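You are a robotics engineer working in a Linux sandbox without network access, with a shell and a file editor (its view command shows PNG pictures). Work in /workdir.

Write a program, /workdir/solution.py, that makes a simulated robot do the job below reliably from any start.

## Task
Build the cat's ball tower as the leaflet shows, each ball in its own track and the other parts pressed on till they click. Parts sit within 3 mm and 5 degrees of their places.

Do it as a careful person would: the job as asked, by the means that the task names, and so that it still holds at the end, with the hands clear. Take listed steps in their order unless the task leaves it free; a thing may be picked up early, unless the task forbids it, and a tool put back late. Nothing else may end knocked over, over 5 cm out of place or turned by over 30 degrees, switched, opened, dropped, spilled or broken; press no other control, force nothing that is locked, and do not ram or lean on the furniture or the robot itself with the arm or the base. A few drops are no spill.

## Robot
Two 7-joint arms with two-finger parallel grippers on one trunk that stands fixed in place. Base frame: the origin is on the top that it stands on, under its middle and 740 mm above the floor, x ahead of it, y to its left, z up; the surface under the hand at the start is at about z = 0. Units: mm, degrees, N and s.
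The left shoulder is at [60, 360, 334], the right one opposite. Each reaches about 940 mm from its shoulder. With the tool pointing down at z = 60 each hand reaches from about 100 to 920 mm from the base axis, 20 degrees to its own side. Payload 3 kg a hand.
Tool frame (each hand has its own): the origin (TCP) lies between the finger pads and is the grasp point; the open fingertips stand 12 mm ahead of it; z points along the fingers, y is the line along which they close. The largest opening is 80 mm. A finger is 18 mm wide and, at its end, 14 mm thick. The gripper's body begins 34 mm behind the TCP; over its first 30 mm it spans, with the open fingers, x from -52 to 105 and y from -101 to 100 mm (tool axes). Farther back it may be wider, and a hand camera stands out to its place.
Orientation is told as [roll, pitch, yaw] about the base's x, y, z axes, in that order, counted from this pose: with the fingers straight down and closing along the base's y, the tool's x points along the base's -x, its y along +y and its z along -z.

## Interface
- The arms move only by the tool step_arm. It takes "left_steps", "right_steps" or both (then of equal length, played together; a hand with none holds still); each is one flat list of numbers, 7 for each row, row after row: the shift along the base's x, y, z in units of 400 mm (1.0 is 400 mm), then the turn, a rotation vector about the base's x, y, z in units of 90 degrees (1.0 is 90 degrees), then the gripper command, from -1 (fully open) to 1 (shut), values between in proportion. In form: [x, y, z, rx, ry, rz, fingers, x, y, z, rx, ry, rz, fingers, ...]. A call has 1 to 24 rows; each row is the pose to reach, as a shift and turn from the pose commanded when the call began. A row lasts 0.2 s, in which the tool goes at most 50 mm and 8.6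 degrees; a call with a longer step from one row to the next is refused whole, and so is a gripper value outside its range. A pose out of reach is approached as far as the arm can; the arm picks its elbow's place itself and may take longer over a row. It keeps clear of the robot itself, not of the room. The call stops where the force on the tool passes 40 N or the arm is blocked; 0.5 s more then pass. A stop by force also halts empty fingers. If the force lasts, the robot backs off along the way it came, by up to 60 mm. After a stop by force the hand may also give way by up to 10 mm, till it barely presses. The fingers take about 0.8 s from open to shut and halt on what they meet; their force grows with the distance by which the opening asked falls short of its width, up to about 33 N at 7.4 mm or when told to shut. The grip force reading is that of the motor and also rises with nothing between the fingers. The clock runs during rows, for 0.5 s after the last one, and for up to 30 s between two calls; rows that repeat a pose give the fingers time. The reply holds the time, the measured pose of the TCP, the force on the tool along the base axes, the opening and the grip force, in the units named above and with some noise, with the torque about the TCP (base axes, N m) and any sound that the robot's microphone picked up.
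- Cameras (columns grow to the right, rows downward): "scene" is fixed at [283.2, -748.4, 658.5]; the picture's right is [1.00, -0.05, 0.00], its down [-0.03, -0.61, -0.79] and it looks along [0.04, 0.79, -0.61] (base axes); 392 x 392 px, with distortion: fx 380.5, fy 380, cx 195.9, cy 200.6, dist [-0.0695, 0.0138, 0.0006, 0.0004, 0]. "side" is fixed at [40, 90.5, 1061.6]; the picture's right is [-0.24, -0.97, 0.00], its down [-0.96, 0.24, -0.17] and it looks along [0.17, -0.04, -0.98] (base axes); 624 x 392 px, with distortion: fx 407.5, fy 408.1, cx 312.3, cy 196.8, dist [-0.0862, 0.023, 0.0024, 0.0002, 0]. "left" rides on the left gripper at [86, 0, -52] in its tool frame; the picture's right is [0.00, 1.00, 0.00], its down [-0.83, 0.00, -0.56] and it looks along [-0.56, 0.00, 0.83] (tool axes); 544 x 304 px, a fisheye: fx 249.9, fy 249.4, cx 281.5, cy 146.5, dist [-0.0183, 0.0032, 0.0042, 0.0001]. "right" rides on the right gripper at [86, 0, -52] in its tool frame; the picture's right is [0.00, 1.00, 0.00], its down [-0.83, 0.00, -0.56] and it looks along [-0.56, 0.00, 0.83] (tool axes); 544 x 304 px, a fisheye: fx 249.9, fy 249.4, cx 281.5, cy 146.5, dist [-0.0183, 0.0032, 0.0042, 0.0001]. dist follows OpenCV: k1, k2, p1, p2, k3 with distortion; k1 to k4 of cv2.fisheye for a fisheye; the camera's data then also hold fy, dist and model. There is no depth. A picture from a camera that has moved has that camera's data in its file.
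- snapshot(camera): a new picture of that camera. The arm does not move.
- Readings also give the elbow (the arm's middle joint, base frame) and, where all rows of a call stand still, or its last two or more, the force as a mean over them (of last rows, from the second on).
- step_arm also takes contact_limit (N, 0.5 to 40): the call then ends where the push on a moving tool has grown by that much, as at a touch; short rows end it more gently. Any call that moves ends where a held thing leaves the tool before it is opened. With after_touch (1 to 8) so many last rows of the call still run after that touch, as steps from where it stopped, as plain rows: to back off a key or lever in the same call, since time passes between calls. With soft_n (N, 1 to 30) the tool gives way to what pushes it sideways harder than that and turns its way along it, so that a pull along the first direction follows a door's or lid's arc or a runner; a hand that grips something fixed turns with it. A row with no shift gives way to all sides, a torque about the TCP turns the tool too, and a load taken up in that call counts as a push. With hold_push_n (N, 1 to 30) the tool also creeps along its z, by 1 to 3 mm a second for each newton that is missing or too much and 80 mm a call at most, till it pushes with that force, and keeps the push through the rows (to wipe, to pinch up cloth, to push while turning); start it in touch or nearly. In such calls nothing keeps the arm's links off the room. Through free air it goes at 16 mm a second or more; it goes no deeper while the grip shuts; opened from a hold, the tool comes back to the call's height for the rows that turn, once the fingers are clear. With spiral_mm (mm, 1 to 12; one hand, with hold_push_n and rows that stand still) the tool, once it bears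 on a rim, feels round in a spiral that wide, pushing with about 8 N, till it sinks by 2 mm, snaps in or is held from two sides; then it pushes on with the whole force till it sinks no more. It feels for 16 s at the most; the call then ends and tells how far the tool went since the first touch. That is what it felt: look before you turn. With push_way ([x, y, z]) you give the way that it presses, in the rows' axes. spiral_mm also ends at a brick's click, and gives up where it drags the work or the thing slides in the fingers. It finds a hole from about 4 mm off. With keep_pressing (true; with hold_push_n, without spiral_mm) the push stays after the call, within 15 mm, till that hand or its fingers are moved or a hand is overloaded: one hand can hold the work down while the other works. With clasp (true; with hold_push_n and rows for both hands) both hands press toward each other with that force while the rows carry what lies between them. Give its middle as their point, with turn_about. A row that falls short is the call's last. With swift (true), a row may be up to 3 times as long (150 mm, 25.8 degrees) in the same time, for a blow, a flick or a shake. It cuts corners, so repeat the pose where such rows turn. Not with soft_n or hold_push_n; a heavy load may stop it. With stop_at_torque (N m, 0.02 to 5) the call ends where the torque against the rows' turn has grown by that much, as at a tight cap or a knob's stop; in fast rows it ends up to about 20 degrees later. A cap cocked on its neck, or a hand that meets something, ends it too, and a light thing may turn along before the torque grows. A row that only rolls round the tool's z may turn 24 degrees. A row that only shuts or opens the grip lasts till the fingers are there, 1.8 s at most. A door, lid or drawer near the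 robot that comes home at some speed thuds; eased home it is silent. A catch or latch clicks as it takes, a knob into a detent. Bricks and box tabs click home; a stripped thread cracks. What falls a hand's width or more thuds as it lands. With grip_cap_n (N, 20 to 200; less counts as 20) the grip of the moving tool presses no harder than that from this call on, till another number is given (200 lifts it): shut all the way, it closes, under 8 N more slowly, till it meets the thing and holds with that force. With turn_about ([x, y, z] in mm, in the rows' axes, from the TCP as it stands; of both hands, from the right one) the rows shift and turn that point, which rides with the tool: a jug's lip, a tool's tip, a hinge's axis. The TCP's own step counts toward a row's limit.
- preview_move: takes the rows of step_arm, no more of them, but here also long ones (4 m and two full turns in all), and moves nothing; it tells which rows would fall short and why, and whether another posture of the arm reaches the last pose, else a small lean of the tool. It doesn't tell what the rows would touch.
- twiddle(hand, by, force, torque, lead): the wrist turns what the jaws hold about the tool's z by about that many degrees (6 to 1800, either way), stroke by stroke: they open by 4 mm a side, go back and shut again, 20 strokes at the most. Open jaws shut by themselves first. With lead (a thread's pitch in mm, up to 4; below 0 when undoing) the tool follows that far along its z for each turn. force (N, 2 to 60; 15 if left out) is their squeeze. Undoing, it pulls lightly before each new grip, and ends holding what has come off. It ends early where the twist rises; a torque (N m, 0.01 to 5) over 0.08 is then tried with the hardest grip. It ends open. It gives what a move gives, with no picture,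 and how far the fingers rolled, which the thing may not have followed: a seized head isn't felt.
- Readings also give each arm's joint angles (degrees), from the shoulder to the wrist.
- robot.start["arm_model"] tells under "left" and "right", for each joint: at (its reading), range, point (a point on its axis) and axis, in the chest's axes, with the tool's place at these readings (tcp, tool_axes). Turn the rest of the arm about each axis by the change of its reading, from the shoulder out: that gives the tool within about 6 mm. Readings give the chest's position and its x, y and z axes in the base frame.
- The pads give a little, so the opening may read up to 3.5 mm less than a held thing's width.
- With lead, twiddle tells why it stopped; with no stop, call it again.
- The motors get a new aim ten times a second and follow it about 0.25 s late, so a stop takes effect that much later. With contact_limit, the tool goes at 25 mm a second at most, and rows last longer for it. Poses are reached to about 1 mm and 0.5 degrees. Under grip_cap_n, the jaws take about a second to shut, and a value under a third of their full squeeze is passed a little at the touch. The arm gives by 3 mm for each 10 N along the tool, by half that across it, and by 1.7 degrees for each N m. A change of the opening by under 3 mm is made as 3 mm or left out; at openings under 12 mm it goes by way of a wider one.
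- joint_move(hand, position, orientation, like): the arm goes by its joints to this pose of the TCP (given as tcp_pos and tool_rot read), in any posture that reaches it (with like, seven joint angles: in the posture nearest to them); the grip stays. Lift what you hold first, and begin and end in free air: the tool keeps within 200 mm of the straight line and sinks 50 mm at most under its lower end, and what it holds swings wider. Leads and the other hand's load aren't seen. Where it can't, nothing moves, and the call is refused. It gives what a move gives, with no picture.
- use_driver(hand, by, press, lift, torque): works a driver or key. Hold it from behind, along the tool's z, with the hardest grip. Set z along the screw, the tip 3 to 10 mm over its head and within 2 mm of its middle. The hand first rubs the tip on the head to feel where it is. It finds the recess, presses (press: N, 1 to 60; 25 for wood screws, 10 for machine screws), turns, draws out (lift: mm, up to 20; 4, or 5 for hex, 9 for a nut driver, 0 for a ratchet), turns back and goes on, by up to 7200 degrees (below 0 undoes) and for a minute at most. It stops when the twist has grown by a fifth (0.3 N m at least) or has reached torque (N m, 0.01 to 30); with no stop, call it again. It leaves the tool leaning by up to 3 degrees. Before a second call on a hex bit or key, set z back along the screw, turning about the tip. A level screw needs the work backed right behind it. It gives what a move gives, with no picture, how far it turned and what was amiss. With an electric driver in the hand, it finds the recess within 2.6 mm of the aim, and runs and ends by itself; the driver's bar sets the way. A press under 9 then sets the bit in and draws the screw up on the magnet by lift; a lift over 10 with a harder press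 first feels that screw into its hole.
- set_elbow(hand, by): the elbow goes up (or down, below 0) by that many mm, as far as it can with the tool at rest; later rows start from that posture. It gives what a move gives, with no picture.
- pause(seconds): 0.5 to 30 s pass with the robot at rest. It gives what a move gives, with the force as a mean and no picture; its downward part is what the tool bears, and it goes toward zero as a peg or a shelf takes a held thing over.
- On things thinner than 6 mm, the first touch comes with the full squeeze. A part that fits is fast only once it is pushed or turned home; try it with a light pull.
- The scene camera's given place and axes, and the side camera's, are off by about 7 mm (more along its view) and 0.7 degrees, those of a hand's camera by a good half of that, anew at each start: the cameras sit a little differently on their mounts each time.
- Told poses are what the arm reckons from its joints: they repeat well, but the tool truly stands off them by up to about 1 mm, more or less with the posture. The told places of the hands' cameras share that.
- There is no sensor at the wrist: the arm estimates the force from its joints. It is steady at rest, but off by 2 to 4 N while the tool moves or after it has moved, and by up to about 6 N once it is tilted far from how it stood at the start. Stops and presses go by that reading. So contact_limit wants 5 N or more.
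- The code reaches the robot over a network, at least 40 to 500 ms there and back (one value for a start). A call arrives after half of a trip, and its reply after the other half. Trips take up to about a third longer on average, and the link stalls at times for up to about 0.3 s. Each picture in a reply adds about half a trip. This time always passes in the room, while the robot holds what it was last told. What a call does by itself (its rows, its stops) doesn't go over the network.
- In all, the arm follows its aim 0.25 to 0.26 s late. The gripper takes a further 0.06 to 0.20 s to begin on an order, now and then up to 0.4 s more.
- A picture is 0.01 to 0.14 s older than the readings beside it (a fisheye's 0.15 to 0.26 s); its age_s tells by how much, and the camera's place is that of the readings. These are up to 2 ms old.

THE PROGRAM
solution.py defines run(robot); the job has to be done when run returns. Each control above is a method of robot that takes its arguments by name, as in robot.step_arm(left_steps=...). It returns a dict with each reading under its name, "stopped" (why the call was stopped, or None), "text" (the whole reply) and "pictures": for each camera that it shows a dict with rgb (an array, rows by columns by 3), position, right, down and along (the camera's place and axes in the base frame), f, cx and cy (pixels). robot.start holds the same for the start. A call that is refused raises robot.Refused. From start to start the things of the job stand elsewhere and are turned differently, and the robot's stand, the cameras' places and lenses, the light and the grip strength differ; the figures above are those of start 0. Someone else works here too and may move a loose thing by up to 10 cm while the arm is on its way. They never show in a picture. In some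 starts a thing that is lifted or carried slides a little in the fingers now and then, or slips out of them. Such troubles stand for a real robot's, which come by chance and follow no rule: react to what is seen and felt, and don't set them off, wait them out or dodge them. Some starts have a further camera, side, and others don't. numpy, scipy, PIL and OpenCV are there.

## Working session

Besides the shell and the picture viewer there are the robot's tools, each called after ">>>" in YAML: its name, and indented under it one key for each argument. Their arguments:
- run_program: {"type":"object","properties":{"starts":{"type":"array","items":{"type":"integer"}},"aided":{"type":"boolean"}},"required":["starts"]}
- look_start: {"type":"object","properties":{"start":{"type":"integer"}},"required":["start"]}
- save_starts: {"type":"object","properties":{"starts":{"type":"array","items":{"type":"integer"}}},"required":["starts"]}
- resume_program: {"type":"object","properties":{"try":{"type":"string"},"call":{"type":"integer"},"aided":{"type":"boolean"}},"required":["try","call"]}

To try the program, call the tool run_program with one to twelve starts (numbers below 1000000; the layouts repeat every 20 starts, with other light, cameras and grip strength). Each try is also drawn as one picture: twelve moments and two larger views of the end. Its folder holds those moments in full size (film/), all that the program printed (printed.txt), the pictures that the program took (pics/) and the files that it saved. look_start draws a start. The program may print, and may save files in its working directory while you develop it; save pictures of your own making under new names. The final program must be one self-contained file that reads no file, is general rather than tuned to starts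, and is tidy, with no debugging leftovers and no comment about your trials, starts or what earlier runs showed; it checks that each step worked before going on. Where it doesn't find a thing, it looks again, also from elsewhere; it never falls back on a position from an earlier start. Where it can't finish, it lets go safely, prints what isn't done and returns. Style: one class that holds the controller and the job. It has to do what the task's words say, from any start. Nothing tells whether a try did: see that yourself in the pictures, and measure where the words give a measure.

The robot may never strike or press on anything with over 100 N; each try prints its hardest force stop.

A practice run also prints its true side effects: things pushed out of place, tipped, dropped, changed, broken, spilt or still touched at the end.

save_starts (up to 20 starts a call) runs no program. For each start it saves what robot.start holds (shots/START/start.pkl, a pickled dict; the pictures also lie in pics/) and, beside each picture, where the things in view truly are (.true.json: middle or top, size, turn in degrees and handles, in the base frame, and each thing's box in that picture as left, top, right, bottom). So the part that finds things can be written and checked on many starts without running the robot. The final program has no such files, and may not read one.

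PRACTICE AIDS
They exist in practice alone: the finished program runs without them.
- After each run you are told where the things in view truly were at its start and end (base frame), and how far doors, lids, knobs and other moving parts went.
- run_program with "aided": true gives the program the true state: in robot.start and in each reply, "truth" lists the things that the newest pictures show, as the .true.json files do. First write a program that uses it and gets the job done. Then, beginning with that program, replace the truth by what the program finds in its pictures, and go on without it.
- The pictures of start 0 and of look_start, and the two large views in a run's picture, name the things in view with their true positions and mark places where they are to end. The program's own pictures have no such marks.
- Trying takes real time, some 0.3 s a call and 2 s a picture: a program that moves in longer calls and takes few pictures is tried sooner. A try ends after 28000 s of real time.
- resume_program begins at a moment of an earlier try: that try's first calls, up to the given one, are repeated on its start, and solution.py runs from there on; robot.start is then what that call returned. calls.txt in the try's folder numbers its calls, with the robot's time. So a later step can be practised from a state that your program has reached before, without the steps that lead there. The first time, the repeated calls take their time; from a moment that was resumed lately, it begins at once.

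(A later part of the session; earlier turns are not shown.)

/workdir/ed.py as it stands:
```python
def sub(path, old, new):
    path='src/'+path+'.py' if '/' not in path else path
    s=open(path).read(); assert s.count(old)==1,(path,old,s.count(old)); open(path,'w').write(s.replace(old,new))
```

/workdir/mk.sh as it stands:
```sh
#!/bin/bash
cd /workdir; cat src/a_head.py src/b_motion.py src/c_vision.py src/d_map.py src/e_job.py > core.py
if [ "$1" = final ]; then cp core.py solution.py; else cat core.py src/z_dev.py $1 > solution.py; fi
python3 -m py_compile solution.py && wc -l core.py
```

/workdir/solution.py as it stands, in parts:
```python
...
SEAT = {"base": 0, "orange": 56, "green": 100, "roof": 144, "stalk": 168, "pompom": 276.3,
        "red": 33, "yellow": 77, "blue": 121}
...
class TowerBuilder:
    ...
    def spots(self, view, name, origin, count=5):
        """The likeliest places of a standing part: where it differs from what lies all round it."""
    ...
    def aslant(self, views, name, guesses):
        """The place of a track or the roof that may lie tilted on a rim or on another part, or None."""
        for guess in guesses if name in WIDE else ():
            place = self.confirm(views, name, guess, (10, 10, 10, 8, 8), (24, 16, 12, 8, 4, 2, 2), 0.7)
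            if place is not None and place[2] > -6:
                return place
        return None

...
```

```bash
cd /workdir && cat src/d_map.py
```

```text
    # ------------------------------------------------------------------ surroundings

    def map_surroundings(self, views):
        """Maps the trays' rims, heaps of cloth and the leaflet. Tells whether the leaflet's front edge was seen."""
        rims, heaps, inspected = np.zeros((3,) + self.grid.shape[:2], bool)
        fronts = []
        for view in views:
            pixels, shown = self.plan_view(view, 4)
            covered = np.zeros(view["rgb"].shape[:2], np.uint8)
            for name, place in self.at.items():
                cloud = np.concatenate([self.rings(piece + [5, 0], 24) for piece in SHAPES[name]])
                cloud = place[:3] + np.vstack([cloud, cloud * [1, 1, 0]]) @ self.tilt(place).T
                cv2.fillConvexPoly(covered, cv2.convexHull(self.project(view, cloud).astype(np.int32)), 1)
            shown &= (self.sample(covered, pixels) == 0) & (self.stand_gap(self.grid) > 0)
            shown &= self.grid[..., 1] * SIDE[view["hand"]] > -120
            trusted = cv2.erode(shown.astype(np.uint8), np.ones((5, 5), np.uint8)) > 0
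            warmth = self.sample(np.real(view["chroma"] * np.exp(1j * np.radians(40))), pixels)
            warmth = cv2.GaussianBlur(warmth, (0, 0), 1.0)
            wood = np.percentile(warmth[shown], 65)
            forward, sideways = np.gradient(warmth)
            steep = np.hypot(forward, sideways)
            border = trusted & (steep > 0.11 * wood + 0.002) & (steep >= 0.8 * cv2.dilate(steep, np.ones((3, 3))))
            border &= cv2.erode(warmth, np.ones((5, 5))) < 0.5 * wood
            rims |= border
            inspected |= trusted
            brightness = self.sample(view["rgb"].min(2), pixels)
            pale_beyond = np.roll(brightness, -4, 0) > 1.15 * np.roll(brightness, 4, 0)
            fronts.append(self.grid[border & (-forward > 0.9 * steep) & pale_beyond & (self.grid[..., 0] > 380)])
            cold = (shown & (warmth < -0.06)).astype(np.uint8)
            heaps |= cv2.morphologyEx(cold, cv2.MORPH_OPEN, np.ones((15, 15), np.uint8)) > 0
        self.rims, self.heaps = (CELL * distance_transform_edt(~cells) if cells.any() else np.full(cells.shape, 999.0)
                                 for cells in (self.bridged(rims, inspected), heaps))
        return self.find_leaflet(np.concatenate(fronts))

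    @staticmethod
    def bridged(rims, inspected):
        """Carries straight rims on through the cells that were hidden."""
        lines = cv2.HoughLinesP(rims.astype(np.uint8), 1, np.pi / 180, 22, minLineLength=25, maxLineGap=30)
        near, result = cv2.dilate(rims.astype(np.uint8), np.ones((3, 3))) > 0, rims.copy()
        for start, end in np.reshape([] if lines is None else lines, (-1, 2, 2)):
            beyond = 15 * (end - start) / np.linalg.norm(end - start)
            ends = np.rint([start - beyond, end + beyond]).astype(int).tolist()
            line = cv2.line(np.zeros(rims.shape, np.uint8), *ends, 1) > 0
            if np.sum(line & near) > max(20, 0.55 * np.sum(line & inspected)):
                result |= line & ~inspected
        return result

    def find_leaflet(self, fronts):
        """Takes the longest straight run of these points for the leaflet's front edge."""
        best = []
        for angle in np.radians(np.arange(-20, 20.1, 1.0)):
            depth = fronts @ [np.cos(angle), np.sin(angle)]
            for edge in np.arange(380, 720, 2.0):
                on_line = np.abs(depth - edge) < 3.5
                if on_line.sum() > len(best):
                    best, line = fronts[on_line], (angle, edge)
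        if len(best) < 40:
            return False
        ahead = np.array([np.cos(line[0]), np.sin(line[0])])
        along = np.array([-ahead[1], ahead[0]])
        ends = np.percentile(best @ along, [2, 98])
        seen = np.ptp(ends) / 2
        self.leaflet = (ahead, along, line[1], ends.mean(), max(seen, LEAFLET_WIDTH - seen) + 10)
        return True

    def leaflet_gap(self, points):
        """Distance from the leaflet, which leans back from its front edge."""
        if self.leaflet is None:
            return np.full(points.shape[:-1], np.inf)
        ahead, along, edge, middle, half = self.leaflet
        face = (edge - points[..., :2] @ ahead) * np.cos(LEAFLET_LEAN) + points[..., 2] * np.sin(LEAFLET_LEAN)
        return np.max([face, np.abs(points[..., :2] @ along - middle) - half, points[..., 2] - LEAFLET_HEIGHT], axis=0)

    def map_gap(self, points, distances, height):
        """Distance from the mapped things of a height."""
        cells = np.clip(np.rint((points[:, :2] - self.grid[0, 0]) / CELL).astype(int), 0, np.array(distances.shape) - 1)
        return np.hypot(np.maximum(distances[cells[:, 0], cells[:, 1]] - 3, 0), np.maximum(points[:, 2] - height, 0))

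    # ------------------------------------------------------------------ finding parts

    def filled(self, view, name, place):
        """Whether the inside of the part's outline has the part's look."""
        _, pixels, normals = self.outline(view, name, place, self.at)
        inner = pixels - 3 * normals if name not in SPHERES else (pixels + self.project(view, place[:3])) / 2
        if name in COLOURS:
            return np.mean(self.sample(self.field(view, name), inner)) > 0.4
        return np.mean(self.sample(np.abs(view["chroma"]), inner) < 0.11) > 0.6

    def confirm(self, views, name, guess, slack=(10, 10, 3, 0.05, 0.05), reaches=(8, 4, 2, 2), needed=None):
        """The part's place near a guess, or None if the pictures don't show it there."""
        places, shares = self.fit(views, {name: guess}, {name: slack}, reaches)
        needed = needed or (0.6 if name in WIDE else 0.78)
        if shares[name] >= needed and self.filled(views[-1], name, places[name]):
            return places[name]
        return None

    def spot(self, view, name, height):
        """The part's place anywhere in the view, near the given height, or None."""
        known = [np.r_[self.at[name][:2], height, 0, 0]] if name in self.at else []
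        balls = [self.at[ball][:3] for ball in BALLS if ball in self.at]
        for guess in known + self.spots(view, name, height):
            if name == "pompom" and any(np.linalg.norm(guess[:3] - ball) < 22 for ball in balls):
                continue
            place = self.confirm([view], name, guess, (10, 10, 1 if name == "stalk" else 3, 0.05, 0.05))
            if place is not None and abs(place[2] - height) < (9 if self.mount[view["hand"]].any() else 25):
                return place
        return None

    def aslant(self, views, name, guesses):
        """The place of a track or the roof that may lie tilted on a rim or on another part, or None."""
        for guess in guesses if name in WIDE else ():
            place = self.confirm(views, name, guess, (10, 10, 10, 8, 8), (24, 16, 12, 8, 4, 2, 2), 0.7)
            if place is not None and place[2] > -6:
                return place
        return None

    def locate(self, view, name):
        """The place of a part that stands loose or has fallen, also on the tower, or None."""
        place = self.spot(view, name, LOOSE[name])
        if place is not None or name == "base":
            return place
        place = self.spot(view, name, SEAT[name] + 4 * (name in BALLS))
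        if place is not None and np.linalg.norm(place[:2] - self.at["base"][:2]) < CHANNEL.get(name, 0) + 12:
            return place
        known = [self.at[name]] if name in self.at else []
        return self.aslant([view], name, known + self.spots(view, name, 15)[:2] + self.spots(view, name, SEAT[name])[:2])

    def spot_all(self, views, names):
        """Notes the places of loose parts, each as the hand on its side sees it."""
        for name in names:
            found = [(view["hand"], self.spot(view, name, LOOSE[name])) for view in views]
            found = [(place[1] * SIDE[hand], place) for hand, place in found if place is not None]
            if found:
                self.at[name] = max(found, key=lambda each: each[0])[1]

    def outlook(self, hand, pose):
        """Takes a picture from a pose that is given for the left hand."""
        self.travel(hand, pose)
        return self.look(hand)

    def search(self, name):
        """Looks for a part from one high pose after the other."""
        first = "left" if self.at.pop(name, np.zeros(2))[1] > 0 else "right"
        for pose in OUTLOOKS:
            for hand in (first, OTHER[first]):
                if not self.holds(hand):
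                    self.make_room(hand)
                    place = self.locate(self.outlook(hand, pose), name)
                    if place is not None:
                        self.at[name] = place
                        return place
        raise RuntimeError(f"the {name} part is nowhere to be seen")

    def survey(self):
        """Finds the parts and the surroundings, and calibrates both hand cameras on the base."""
        for hand in SIDE:
            self.rise_clear(hand)
        views = {hand: self.outlook(hand, OUTLOOKS[0]) for hand in SIDE}
        self.map_surroundings(views.values())
        self.spot_all(views.values(), ("base",) + STEPS)
        if not self.map_surroundings(views.values()):
            views.update({hand + " again": self.outlook(hand, OUTLOOKS[1]) for hand in SIDE})
        for hand in ("right", "left"):
            self.attempt(f"calibrating the {hand} camera", self.calibrate, hand, views[hand])
        self.spot_all(views.values(), STEPS)
        self.first_places = np.array([place[:2] for place in self.at.values()])
        self.map_surroundings(views.values())

    def calibrate(self, hand, overview):
        """Works out how the camera sits on its mount, from views of the base from opposite sides."""
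        self.mount[hand] = np.zeros(6)
        base = self.at["base"] if "base" in self.at else self.search("base")
        self.make_room(hand)
        views = []
        for yaw in (60, -80) if hand == "left" else (-60, 80):
            self.approach(hand, [np.r_[base[:2], 150, yaw + turn, pitch] for pitch in (4, 15) for turn in (0, -20, 20)])
            views.append(self.look(hand))
            seen = self.spot(views[-1], "base", 0)
            if seen is None:
                self.search("base")
                raise RuntimeError("the base isn't where it was")
            if np.linalg.norm(seen[:2] - base[:2]) > 25:
                self.at["base"] = seen
                raise RuntimeError("the base has moved")
        for chosen in ([overview] + views, views):
            self.mount[hand] = np.zeros(6)
            places, shares = self.fit(chosen, {"base": base * [1, 1, 0, 0, 0]}, {"base": (30, 30, 0.2, 0.05, 0.05)},
                                      (16, 8, 4, 2, 2), calibrate=True)
            if shares["base"] > 0.7:
                self.at["base"], self.measured_by = places["base"], hand
                return
        raise RuntimeError("the views of the base don't agree")

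    def top(self):
        """The tower's highest wide part."""
        return [name for name in self.built if name in WIDE][-1]

    def tower_is(self, place, hand):
        """Notes where a hand has seen the tower's axis."""
        shift = np.r_[place[:2] - self.at["base"][:2], 0, 0, 0]
        for name in self.built:
            self.at[name] = self.at[name] + shift if name in BALLS else np.r_[place[:2], SEAT[name], 0, 0]
        self.measured_by = hand

    def find_tower(self, view):
        """Updates the tower's place from a view; tells whether the view showed it."""
        top = self.top()
        place = self.confirm([view], top, self.at[top], (10, 10, 0.5, 0.05, 0.05))
        if place is None:
            tower = {name: self.at.pop(name) for name in self.built}
            place = self.spot(view, top, SEAT[top])
            self.at.update(tower)
        if place is not None:
            self.tower_is(place, view["hand"])
        return place is not None

    def view_tower(self, hand):
        """Measures the tower from close above with a free hand. Returns the view."""
        self.make_room(hand)
        for _ in range(4):
            before = self.at["base"][:2]
            height = SEAT[self.top()] + (150 if "stalk" not in self.built else 190)
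            self.approach(hand, [np.r_[before, height, pair] for pair in self.attitudes(hand, before, (5, 20))])
            view = self.look(hand)
            if not self.find_tower(view):
                if not any(self.find_tower(self.outlook(hand, pose)) for pose in OUTLOOKS):
                    break
            elif np.linalg.norm(self.at["base"][:2] - before) < 15:
                return view
        raise RuntimeError("the tower isn't to be seen")
```

```bash
cd /workdir && cat src/e_job.py
```

```text
    # ------------------------------------------------------------------ taking parts

    def grasps(self, hand, name, place):
        """Poses for gripping a standing part, the best first, with their costs."""
        height, width, opening, pitches = GRIPS[name]
        rated = []
        for yaw, pitch in self.attitudes(hand, place, pitches):
            pose = np.r_[place[:3], yaw, pitch]
            if name in SPHERES:
                pose[:3] += self.axes(pose) @ [min(pitch / 10, 4.5), 0, -height]
            else:
                pose[:3] += height * self.tilt(place)[:, 2]
            cost = self.strain(hand, pose)
            if len(rated) >= 30 and cost > sorted(each[0] for each in rated)[29]:
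                break
            room = min(self.clearance(hand, pose + rise * UP, gap, (name,))
                       for rise, gap in ((0, width), (0, opening), (30, opening), (65, opening)))
            cost += 3 * self.lean_left(place, pose) * (name not in BALLS)
            cost += sum(25 for snag in self.snags if abs((snag - pose[:3]) @ self.axes(pose)[:, 0]) < 16)
            if name in SPHERES:  # a deeper grip, where there is room for it, lets them slide without falling
                pose[:3] += np.clip(room - 6, 0, 3.5) * self.axes(pose)[:, 2]
            if room > 2:
                rated.append((cost + 2.5 * max(14 - room, 0) + 0.6 * max(15 - self.cloth_gap(pose), 0), pose, room))
        return sorted(rated, key=lambda each: each[0])

    def reach_for(self, name):
        """Brings a hand high over a loose part. Returns the hand and its gripping pose, counted from the part."""
        place = self.at[name]
        nearer = "left" if place[1] > 0 else "right"
        for hand in (nearer, OTHER[nearer]):
            self.make_room(hand)
            grasps = self.grasps(hand, name, place)
            if not grasps:
                continue
            if name in WIDE and self.measured_by != hand:
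                self.view_tower(hand)
            self.jaws(hand, 80)
            try:
                above = self.approach(hand, [pose + 105 * UP for _, pose, _ in grasps], beyond=(-50, -105))
                return hand, above - 105 * UP - np.r_[place[:3], 0, 0]
            except RuntimeError as trouble:
                print(f"reaching for the {name} part: {trouble}")
        self.search(name)
        raise RuntimeError(f"there is no room to grip the {name} part")

    def close_in(self, hand, name, to_grip):
        """Measures a loose part from high and from close above. Returns the pose for gripping it."""
        height, _, opening, _ = GRIPS[name]
        views, expected = [self.look(hand)], self.at[name]
        seen = self.locate(views[0], name)
        if seen is None:
            self.search(name)
            raise RuntimeError(f"the {name} part wasn't where it was expected")
        self.at[name], grip = seen, np.r_[seen[:3], 0, 0] + to_grip
        if np.linalg.norm(seen[:3] - expected[:3]) > 15 or self.clearance(hand, grip, opening, (name,)) < 1:
            raise RuntimeError(f"the {name} part has moved")
        self.glide(hand, grip + (HEIGHT[name] - height + 24) * UP, 20)
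        views.append(self.look(hand))
        place = self.confirm(views, name, seen, (5, 5, 0.7 if name == "stalk" else 2, 0.05, 0.05), (4, 2, 2), 0.6)
        place = self.aslant(views, name, [seen]) if place is None else place
        self.at[name] = seen if place is None else place
        swing = height * (self.tilt(self.at[name]) - self.tilt(expected))[:, 2] * (name in WIDE)
        if place is None or np.linalg.norm(swing) > 4:
            self.shift(hand, 50, 20)
            raise RuntimeError(f"the {name} part has moved")
        return np.r_[place[:3] + swing, 0, 0] + to_grip

    def fetch(self, name):
        """Finds a loose part, grips it and lifts it."""
        if name not in self.at:
            self.search(name)
        height, width, opening, _ = GRIPS[name]
        clear = HEIGHT[name] - height + 44
        hand, to_grip = self.reach_for(name)
        grip = self.close_in(hand, name, to_grip)
        self.jaws(hand, opening)
        if self.glide(hand, grip + 8 * UP, 4, touch=8) or self.glide(hand, grip, 2, touch=8):
            if self.pose(hand)[2] > self.at[name][2] + height + 1.5:
                self.avoid_fingertips(hand)
                self.shift(hand, clear)
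                raise RuntimeError(f"the hand met something beside the {name} part")
            self.shift(hand, 1.5)
        if name == "pompom":  # felt is only held lightly
            self.jaws(hand, width)
            self.stay(hand, 8)
        else:
            self.jaws(hand, 0)
        if abs(self.reading(hand, "grip_width") - width) > 5:
            self.jaws(hand, opening)
            self.shift(hand, clear)
            raise RuntimeError(f"the {name} part isn't between the fingers")
        self.home, self.snags, self.clicks = self.at[name], [], 0
        place, across = self.home.copy(), self.measured_axes(hand)[:, 1]
        place[:3] -= across * np.dot(place[:3] - self.reading(hand, "tcp_pos"), across)
        self.hold(hand, name, place)
        if name in WIDE:  # the pads straighten it between them
            self.load["axis"][1] = 0
        self.shift(hand, 24)

    def avoid_fingertips(self, hand):
        """Marks where the fingertips stand as taken."""
        for side in (-1, 1):
            tip = [0, side * (self.opening[hand] / 2 + 7), 12]
            self.snags.append(self.reading(hand, "tcp_pos") + self.measured_axes(hand) @ tip)

    def check_grip(self, view):
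        """Measures how the part now sits in the hand."""
        hand, name = self.load["hand"], self.load["name"]
        slack = (1, 1, 0.7, 2, 2) if name == "stalk" else (1.5, 1.5, 1, 0.05, 0.05)
        place = self.confirm([view], name, self.at[name], slack, (5, 3, 2), 0.6)
        if place is None or np.linalg.norm(place[:3] - self.at[name][:3]) > 1.5:
            slide, lean = (6, 0.05) if name in SPHERES else (2, 8) if name == "stalk" else (6, 5)
            slid = self.confirm([view], name, self.at[name], (slide,) * 3 + (lean,) * 2, (24, 16, 8, 4, 2), 0.6)
            place = place if slid is None else slid
        if place is not None:
            self.hold(hand, name, place)
        elif name == "pompom" and not self.filled(view, name, self.at[name]):
            self.lose_load()

    def release(self, opening, rise):
        """Lets the held part go and draws the hand up."""
        hand = self.load["hand"]
        self.load = None
        self.jaws(hand, opening)
        self.shift(hand, rise)

    def upright_pitch(self, axis=None):
        """The workable pitch that brings the held part, or an axis in the tool's frame, nearest to upright."""
        axis = self.load["axis"] if axis is None else axis
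        return np.clip(np.degrees(np.arctan2(axis[0], -axis[2])), -8, 56)

    def lean_left(self, place, pose):
        """How far a part that is gripped from a pose would still lean at that pitch."""
        axis = self.tilt(place)[:, 2] @ self.axes(pose)
        return np.degrees(np.arccos(np.clip(self.axes([0, 0, 0, 0, self.upright_pitch(axis)])[2] @ axis, -1, 1)))

    def set_down(self, place):
        """Sets the held part down at a place."""
        hand, name = self.load["hand"], self.load["name"]
        goals = [self.bringing(place, *pair) for pair in self.attitudes(hand, place, (self.upright_pitch(),))]
        goals = [goal for goal in goals if self.clearance(hand, goal, GRIPS[name][2]) > 1] or goals
        goal = self.approach(hand, [goal + 30 * UP for goal in goals], beyond=(-30,)) - 30 * UP
        self.check_grip(self.look(hand))
        self.glide(hand, self.bringing(place, *goal[3:]) + 8 * UP, 4, touch=6)
        self.glide(hand, self.bringing(place, *goal[3:]), 1.5, touch=6)
        self.release(GRIPS[name][2], 36)

    def foresee(self, step):
        """The parts' places as they will be after a step."""
        done = STEPS[:STEPS.index(step) + 1]
        scene = {name: place for name, place in self.at.items() if name not in done}
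        scene.update({name: np.r_[self.at["base"][:2], SEAT[name], 0, 0] for name in done if name not in BALLS})
        return scene

    def pompom_room(self, place, step):
        """The room that a hand would have for taking the pompom from a place after a step."""
        now, self.at = self.at, {**self.foresee(step), "pompom": place}
        grasps = self.grasps("left" if place[1] > 0 else "right", "pompom", place)
        self.at = now
        return max((room for _, _, room in grasps), default=0)

    def free_places(self, near):
        """Bare places for the pompom among the parts' first places, the roomiest on the near side first."""
        ground = np.dstack([self.grid, np.full(self.rims.shape, LOOSE["pompom"])])
        room = np.min([2 * self.rims, self.heaps - 60, self.leaflet_gap(ground) - 60, self.stand_gap(ground) - 90] + [
            self.part_gap(ground, name, place) - 50 * (name in self.built)
            for name, place in self.at.items() if name != "pompom"], axis=0)
        area = cv2.convexHull(np.rint((self.first_places - self.grid[0, 0]) / CELL).astype(np.int32)[:, ::-1])
        room *= cv2.fillConvexPoly(np.zeros(room.shape), area, 1)
        peaks = (room >= cv2.dilate(room, np.ones((15, 15)))) & (room > 35)
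        places = [np.r_[point, 0, 0] for point in ground[peaks][np.argsort(-room[peaks])[:12]]]
        return sorted(places, key=lambda place: place[1] * np.sign(near[1]) < -100)

    def rescue_pompom(self, step):
        """Moves the pompom aside if a step would leave no room to take it."""
        if "pompom" not in self.at:
            return
        now = self.at["pompom"] if self.load is None else self.home
        room = self.pompom_room(now, step)
        if room > 6:
            return
        place = next((place for needed in (10, room + 3) for place in self.free_places(now)
                      if self.pompom_room(place, "stalk") > needed), None)
        if place is not None:
            if self.load is None:
                self.fetch("pompom")
            self.make_room(self.load["hand"])
            self.set_down(place - 2.5 * UP)

    def hole_in(self, view):
        """The direction from the pompom's centre to its dark hole, or None if the view doesn't show that."""
        place = self.confirm([view], "pompom", self.at["pompom"], (4, 4, 4, 0.05, 0.05), needed=0.5)
        if place is None:
            return None
        ways = self.box_cloud(np.array([[-1, 1] * 3]), 0.07)
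        ways /= np.linalg.norm(ways, axis=1, keepdims=True)
        sight = self.eye(view) - place[:3]
        ways = ways[ways @ sight > 0.45 * np.linalg.norm(sight)]
        ways = ways[self.unhidden(view, place[:3] + 18 * ways, {})]
        brightness = self.sample(view["rgb"].max(2), self.project(view, place[:3] + 16 * ways))
        dark = ways[brightness < 0.22 * np.median(brightness)]
        way = dark.sum(0)
        return way / np.linalg.norm(way) if len(dark) > 5 and np.linalg.norm(way) > 0.96 * len(dark) else None

    def find_hole(self, hand):
        """Shows the held pompom to both cameras, and notes how its axis lies in the hand."""
        self.travel(hand, SHOWINGS[0])
        way = self.hole_in(self.look(hand))
        for pose in SHOWINGS:
            if way is None:
                self.travel(hand, pose)
                way = self.hole_in(self.outlook(OTHER[hand], EXAMINING))
        # If no view shows the hole, a slanting axis makes the next grip bare the hidden sides.
        self.load["axis"] = np.sqrt([0.5, 0.5, 0]) if way is None else -way @ self.measured_axes(hand)

    def stand_pompom_up(self):
        """Sets the held pompom down on its hole. One that lay tipped is turned over in several goes."""
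        for _ in range(8):
            hand = self.load["hand"]
            self.find_hole(hand)
            self.make_room(hand)
            self.unwind(hand)
            self.set_down((self.free_places(self.home) + [self.home])[0] - 2.5 * UP)
            if np.hypot(*self.at["pompom"][3:]) < 15:
                return
            self.fetch("pompom")

    # ------------------------------------------------------------------ building

    def look_again(self, hand):
        """Withdraws a laden hand and measures the tower with the other one."""
        self.park(hand)
        self.view_tower(OTHER[hand])
        self.make_room(hand)

    def seated(self, name, yaw, pitch):
        """The pose that puts the held part on its seat. A ball goes on the camera's side of the tower."""
        outward = -np.array([np.cos(np.radians(yaw)), np.sin(np.radians(yaw))])
        return self.bringing(np.r_[self.at["base"][:2] + CHANNEL.get(name, 0) * outward, SEAT[name]], yaw, pitch)

    def hover(self, name, rise):
        """Brings the held part upright over its seat."""
        hand = self.load["hand"]
        pitch, opening, margin = (0, 40, 3) if name in BALLS else (self.upright_pitch(), GRIPS[name][2], 5)
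        poses = [self.seated(name, *pair) for pair in self.attitudes(hand, self.at["base"], (pitch,))]
        poses = [pose for pose in poses if self.clearance(hand, pose, opening, self.built) > margin]
        poses.sort(key=lambda pose: self.strain(hand, pose))
        self.approach(hand, [pose + rise * UP for pose in poses], beyond=(-rise,))

    def tower_stayed(self, hand):
        """Whether the tower stands where it was measured, as the given idle hand sees it."""
        view = self.look(hand)
        for name in self.built[::-1]:
            if name in WIDE:
                place = self.confirm([view], name, self.at[name], (4, 4, 0.5, 0.05, 0.05), (4, 2))
                if place is not None:
                    return np.linalg.norm(place[:2] - self.at[name][:2]) < 4
        return False

    def line_up(self, name, rise):
        """Hovers over the seat and measures the held part and the tower there. Returns the view."""
        hand = self.load["hand"]
        for just_measured in (False, True):
            before = self.at["base"][:2]
            self.hover(name, rise)
            view = self.look(hand)
            self.check_grip(view)
            # A wide part hides the tower from the hand that holds it.
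            seen = self.tower_stayed(OTHER[hand]) if name in WIDE else self.find_tower(view)
            if not (seen or just_measured):
                self.look_again(hand)
            elif np.linalg.norm(self.at["base"][:2] - before) <= 10:
                return view
        raise RuntimeError("the tower has moved")

    def lay_ball(self, name):
        """Lays the held ball into the channel of the top track."""
        hand, track = self.load["hand"], self.top()
        self.line_up(name, 85)
        pose = self.seated(name, *self.attitude[hand])
        pose[2] = max(pose[2], SEAT[track] + SHAPES[track][0][-1, 1] + 13)
        self.glide(hand, pose + 25 * UP, 15)
        if not self.glide(hand, pose + 5 * UP, 4, touch=7):
            self.glide(hand, pose, 1.2, touch=6)
        if self.pose(hand)[2] > pose[2] + 3:
            self.check_grip(self.look(hand))  # a ball that has slid down in the fingers touches early
            if not self.near_seat(name):
                self.shift(hand, 40)
                raise RuntimeError(f"the {name} ball met something over its track")
        self.release(38, 30)
        self.shift(hand, 50, 20)

    def press(self, hand):
        """Pushes straight down till the part clicks, then eases off."""
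        def nudge(rise):
            rows = [[0, 0, share * rise / 400, 0, 0, 0, 1 - self.opening[hand] / 40] for share in (0.5, 1, 1)]
            return self.call("step_arm", **{f"{hand}_steps": sum(rows, [])})

        aim = self.pose(hand)[2]
        for _ in range(14):
            force = self.reading(hand, "force")[2]
            if self.clicks or force > 34:
                break
            step = 3 if force < 6 else 1.5
            aim -= step
            if nudge(-step)["stopped"]:
                return
        if self.pose(hand)[2] > aim + 1.5:
            nudge(self.pose(hand)[2] - aim - 0.5)

    def press_top(self, hand, name):
        """Presses a part that lies on its seat home with the shut fingertips."""
        top = np.r_[self.at[name][:2], SEAT[name] + HEIGHT[name] + 12]
        self.jaws(hand, 0)
        pairs = [(self.attitude[hand][0], 0)] + self.attitudes(hand, top, (0,))
        above = self.approach(hand, [np.r_[top, pair] + 32 * UP for pair in pairs], beyond=(-32,))
        if self.glide(hand, above - 18 * UP, 4, touch=7) or self.glide(hand, above - 36 * UP, 1.5, touch=7):
            if self.pose(hand)[2] < top[2] + 8:
                self.press(hand)
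        self.shift(hand, 30, 8)

    def feel_for_seat(self, hand, name):
        """Lowers the held part, and dabs it down spot by spot if it meets a rim. Tells whether it sank in."""
        step, touch = (0.9, 6) if name == "stalk" else (1.2, 9)
        for aside in ASIDE:
            seat = self.seated(name, self.attitude[hand][0], self.upright_pitch()) + aside
            self.glide(hand, seat + 16 * UP, 2.5, touch=7)
            self.glide(hand, seat - 1.5 * UP, step, touch)
            height = self.at[name][2] - SEAT[name]
            if height < 6:
                return height > -4
            self.shift(hand, max(16 - height, 3), 2)
            self.check_grip(self.look(hand))  # it may have slid or swung in the fingers
        return False

    def plug_on(self, name):
        """Sets the held track, roof or stalk on the tower and presses it home."""
        hand = self.load["hand"]
        self.line_up(name, 34)
        if not self.feel_for_seat(hand, name):
            self.shift(hand, 30)
            self.look_again(hand)
            raise RuntimeError(f"the {name} part didn't find its seat")
        self.press(hand)
        self.at[name] = np.r_[self.at["base"][:2], SEAT[name], 0, 0]
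        self.release(GRIPS[name][2] - 6, 36)
        self.shift(hand, 70, 20)

    def slip_over_tip(self, hand, seat):
        """Lowers the held pompom over the stalk's tip. Tells whether the tip went in.

        A tip that misses the hole pushes the pompom up in the fingers."""
        pose = self.bringing(seat, *self.attitude[hand])
        for rise, step in ((22, 6), (14, 2), (6.5, 1)):
            self.glide(hand, pose + rise * UP, step)
        self.check_grip(self.look(hand))
        return self.at["pompom"][2] < seat[2] + 9

    def crown(self, name):
        """Sets the held pompom on the stalk and presses it on with the fingertips."""
        hand = self.load["hand"]
        view = self.line_up(name, 45)
        tip = self.confirm([view], "stalk", self.at["stalk"], (1, 1, 0.2, 0.05, 0.05), (4, 2, 2))
        tip = self.at["stalk"] if tip is None else tip
        if not self.slip_over_tip(hand, np.r_[tip[:2], SEAT[name]]):
            self.shift(hand, 30)
            self.stand_pompom_up()
            raise RuntimeError("the pompom didn't find the stalk's tip")
        self.shift(hand, SEAT[name] + 2.5 - self.at[name][2], 1)
        self.release(52, 50)
        self.press_top(hand, name)
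        self.shift(hand, 30, 20)

    def near_seat(self, name):
        """Whether the part was last known to be about where it belongs."""
        if name not in self.at:
            return False
        radius = np.linalg.norm(self.at[name][:2] - self.at["base"][:2])
        level = name not in WIDE or np.hypot(*self.at[name][3:]) < 6
        return level and abs(radius - CHANNEL.get(name, 0)) < 9 and abs(self.at[name][2] - SEAT[name]) < 7

    def check_seat(self, hand, name):
        """Looks whether the part is in its place, and presses it again if it hasn't clicked."""
        self.jaws(hand, 80)
        for take in (lambda: self.look(hand), lambda: self.view_tower(hand), lambda: self.outlook(hand, OUTLOOKS[2])):
            view = take()
            place = self.spot(view, name, SEAT[name])
            if place is not None:
                self.at[name] = place
                if self.near_seat(name):
                    break
        else:
            self.search(name)
            raise RuntimeError(f"the {name} part isn't in its place")
        if name not in BALLS:
            for _ in range(2):
                if not self.clicks:
                    self.press_top(hand, name)
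            if not self.clicks:
                self.doubts.append(f"No click was heard from the {name} part.")
            self.at[name][2:] = SEAT[name], 0, 0
        self.built.append(name)
        if name == self.top():
            self.tower_is(self.at[name], hand)

    def add(self, name):
        """One step of the leaflet."""
        if self.load is None and not self.near_seat(name):
            self.fetch(name)
        if self.load is not None:
            self.worker = self.load["hand"]
            self.make_room(self.worker)
            (self.lay_ball if name in BALLS else self.crown if name == "pompom" else self.plug_on)(name)
        self.check_seat(self.worker, name)

    def attempt(self, what, action, *arguments, tries=8):
        """Repeats an action till it works."""
        for _ in range(tries):
            try:
                return action(*arguments)
            except self.troubles as trouble:
                print(f"{what}: {trouble}")
        raise RuntimeError(f"gave up {what}")

    def build(self):
        """The whole job. Ends with empty hands drawn back, and prints how far it got."""
        try:
            self.survey()
            for name in STEPS:
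                if name not in SPHERES:
                    self.attempt("moving the pompom aside", self.rescue_pompom, name)
                self.attempt(f"adding the {name} part", self.add, name)
        except self.troubles as trouble:
            print(trouble)
        try:
            if self.load is not None:
                self.attempt("putting a part back", self.set_down, self.home, tries=2)
            for hand in SIDE:
                self.attempt(f"clearing the {hand} hand", self.park, hand, tries=2)
        except RuntimeError as trouble:
            print(trouble)
        missing = [name for name in STEPS if name not in self.built]
        print("Not on the tower: " + ", ".join(missing) if missing else "The tower is built.", *self.doubts, sep="\n")


def run(robot):
    TowerBuilder(robot).build()
```

```bash
cd /workdir && python3 - <<'E'
from ed import sub
sub('d_map', """        known = [self.at[name]] if name in self.at else []
        return self.aslant([view], name, known + self.spots(view, name, 15)[:2] + self.spots(view, name, SEAT[name])[:2])
""", """        guesses = [self.at[name]] if name in self.at else []
        for height in (15, SEAT[name]):
            guesses += self.spots(view, name, height, 2)
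        return self.aslant([view], name, guesses)
""")
E
./mk.sh final && awk 'length>120' solution.py; cp solution.py final_v5.py && cp -r src src_v5 && grep -n "open(\|pickle\|truth" solution.py; sed -n 280,402p solution.py; python3 -m pyflakes solution.py 2>&1 | head
```

```text
1333 core.py
        start = self.pose(hand)
        for height in np.arange(min(start[2], goal[2], 460), 470, 30):
            path = [np.r_[pose[:2], max(pose[2], height), pose[3:]] for pose in (start, *by_way_of, goal)]
            poses = self.along(path, 25, 12)
            if all(self.clearance(hand, pose) > 18 and self.cloth_gap(pose) > 10 for pose in path[:1] + poses):
                break
        return path + [goal]

    @staticmethod
    def along(waypoints, length, angle):
        """Poses from the first waypoint on, spaced by no more than a length and an angle."""
        poses = []
        for before, pose in zip(waypoints, waypoints[1:]):
            span = pose - before
            count = 1 + int(np.linalg.norm(span[:3]) / length + np.linalg.norm(span[3:]) / angle)
            poses += list(np.linspace(before, pose, count + 1)[1:])
        return poses

    def detours(self, hand, goal):
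        """Lists of poses to go by, the most direct first."""
        start = self.pose(hand)
        middle = (start + goal) / 2
        turning_late, turning_early = np.r_[goal[:3], start[3:]], np.r_[start[:3], goal[3:]]
        ahead = np.array([90, 0, 0, 0, 0])
        return [[], [middle + ahead], [turning_late], [turning_early], [start + ahead, turning_late + ahead]]

    def in_reach(self, hand, waypoints):
        poses = self.along([self.pose(hand)] + waypoints, 150, 50)
        return "short" not in self.call("preview_move", **self.rows(hand, poses[-24:], 180))["text"]

    def plan(self, hand, goals, beyond):
        """Waypoints to the first goal that the arm reaches, along with the heights beyond it, or None."""
        for chosen, kinds in ((goals, slice(2)), (goals[:8], slice(2, None))):
            for goal in chosen:
                for detour in self.detours(hand, goal)[kinds]:
                    path = self.route(hand, goal, *detour)
                    if detour and min(self.clearance(hand, pose) for pose in self.along(path[:-1], 25, 12)) < 8:
                        continue
                    if self.in_reach(hand, path + [goal + rise * UP for rise in beyond]):
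                        return path
        return None

    def approach(self, hand, goals, beyond=()):
        """Goes to the first goal that is clear and in reach. Returns that goal."""
        goals = [goal for goal in goals[:36] if self.clearance(hand, goal) >= 8]
        path = self.plan(hand, goals, beyond)
        if path is None and goals:
            self.unwind(hand)
            path = self.plan(hand, goals, beyond)
        if path is None:
            raise RuntimeError(f"the {hand} arm finds no way")
        for pose in path:
            if np.linalg.norm(pose - self.pose(hand)) > 1.5:
                self.glide(hand, pose)
        return path[-1]

    def travel(self, hand, pose):
        """Goes to a pose that is given for the left hand."""
        goal = np.multiply(pose, [1, SIDE[hand], 1, SIDE[hand], 1])
        if np.linalg.norm(goal - self.pose(hand)) > 5:
            self.approach(hand, [goal])

    def waiting_pitch(self, hand):
        return float(self.upright_pitch()) if self.holds(hand) else PARK[4]

    def park(self, hand):
        self.travel(hand, (*PARK[:4], self.waiting_pitch(hand)))

    def rise_clear(self, hand):
        """Lifts a hand above everything on the table."""
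        self.shift(hand, max(400 - self.pose(hand)[2], 0), 44)

    def unwind(self, hand):
        """Takes a hand to its waiting pose by the joints, which undoes a cramped posture of the arm."""
        self.rise_clear(hand)
        self.call("joint_move", hand=hand, position=[PARK[0], PARK[1] * SIDE[hand], 400],
                  orientation=[0, self.waiting_pitch(hand), 0], like=EASY_JOINTS)
        self.attitude[hand] = self.reading(hand, "tool_rot")[[2, 1]]
        self.check_load(hand)

    def make_room(self, hand):
        """Gets the other hand out of the way."""
        self.park(OTHER[hand])

    # ------------------------------------------------------------------ geometry

    @staticmethod
    def axes(pose):
        """Tool axes (as columns) of a pose."""
        turn = Rotation.from_euler("yz", [pose[4], pose[3]], degrees=True)
        return turn.as_matrix() * [-1, 1, -1]

    @staticmethod
    def tilt(place):
        """Axes (as columns) of a part at a place."""
        return Rotation.from_rotvec([place[3], place[4], 0], degrees=True).as_matrix()

    @staticmethod
    def finger_boxes(opening):
        inner = opening / 2
        boxes = [(-9, 9, inner, inner + 14, -9, 12), (-11, 11, inner + 4, inner + 28, -36, -9)]
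        return np.array(boxes + [(a, b, -d, -c, e, f) for a, b, c, d, e, f in boxes], float)

    @staticmethod
    def box_gap(points, boxes):
        """Distance of each point from the nearest box."""
        points = points[..., None, :]
        outside = np.maximum(np.maximum(boxes[:, ::2] - points, points - boxes[:, 1::2]), 0)
        return np.linalg.norm(outside, axis=-1).min(-1)

    @staticmethod
    def piece_gap(points, piece):
        """Distance of points, given in a part's own frame, from one of its pieces."""
        height = points[..., 2]
        across = np.hypot(points[..., 0], points[..., 1]) - np.interp(height, piece[:, 1], piece[:, 0])
        along = np.maximum(piece[0, 1] - height, height - piece[-1, 1])
        outside = np.hypot(np.maximum(across, 0), np.maximum(along, 0))
        return outside + np.minimum(np.maximum(across, along), 0)

    def part_gap(self, points, name, place):
        local = (points - place[:3]) @ self.tilt(place)
        return np.min([self.piece_gap(local, piece) for piece in SHAPES[name]], axis=0)
python3.13: No module named pyflakes
```

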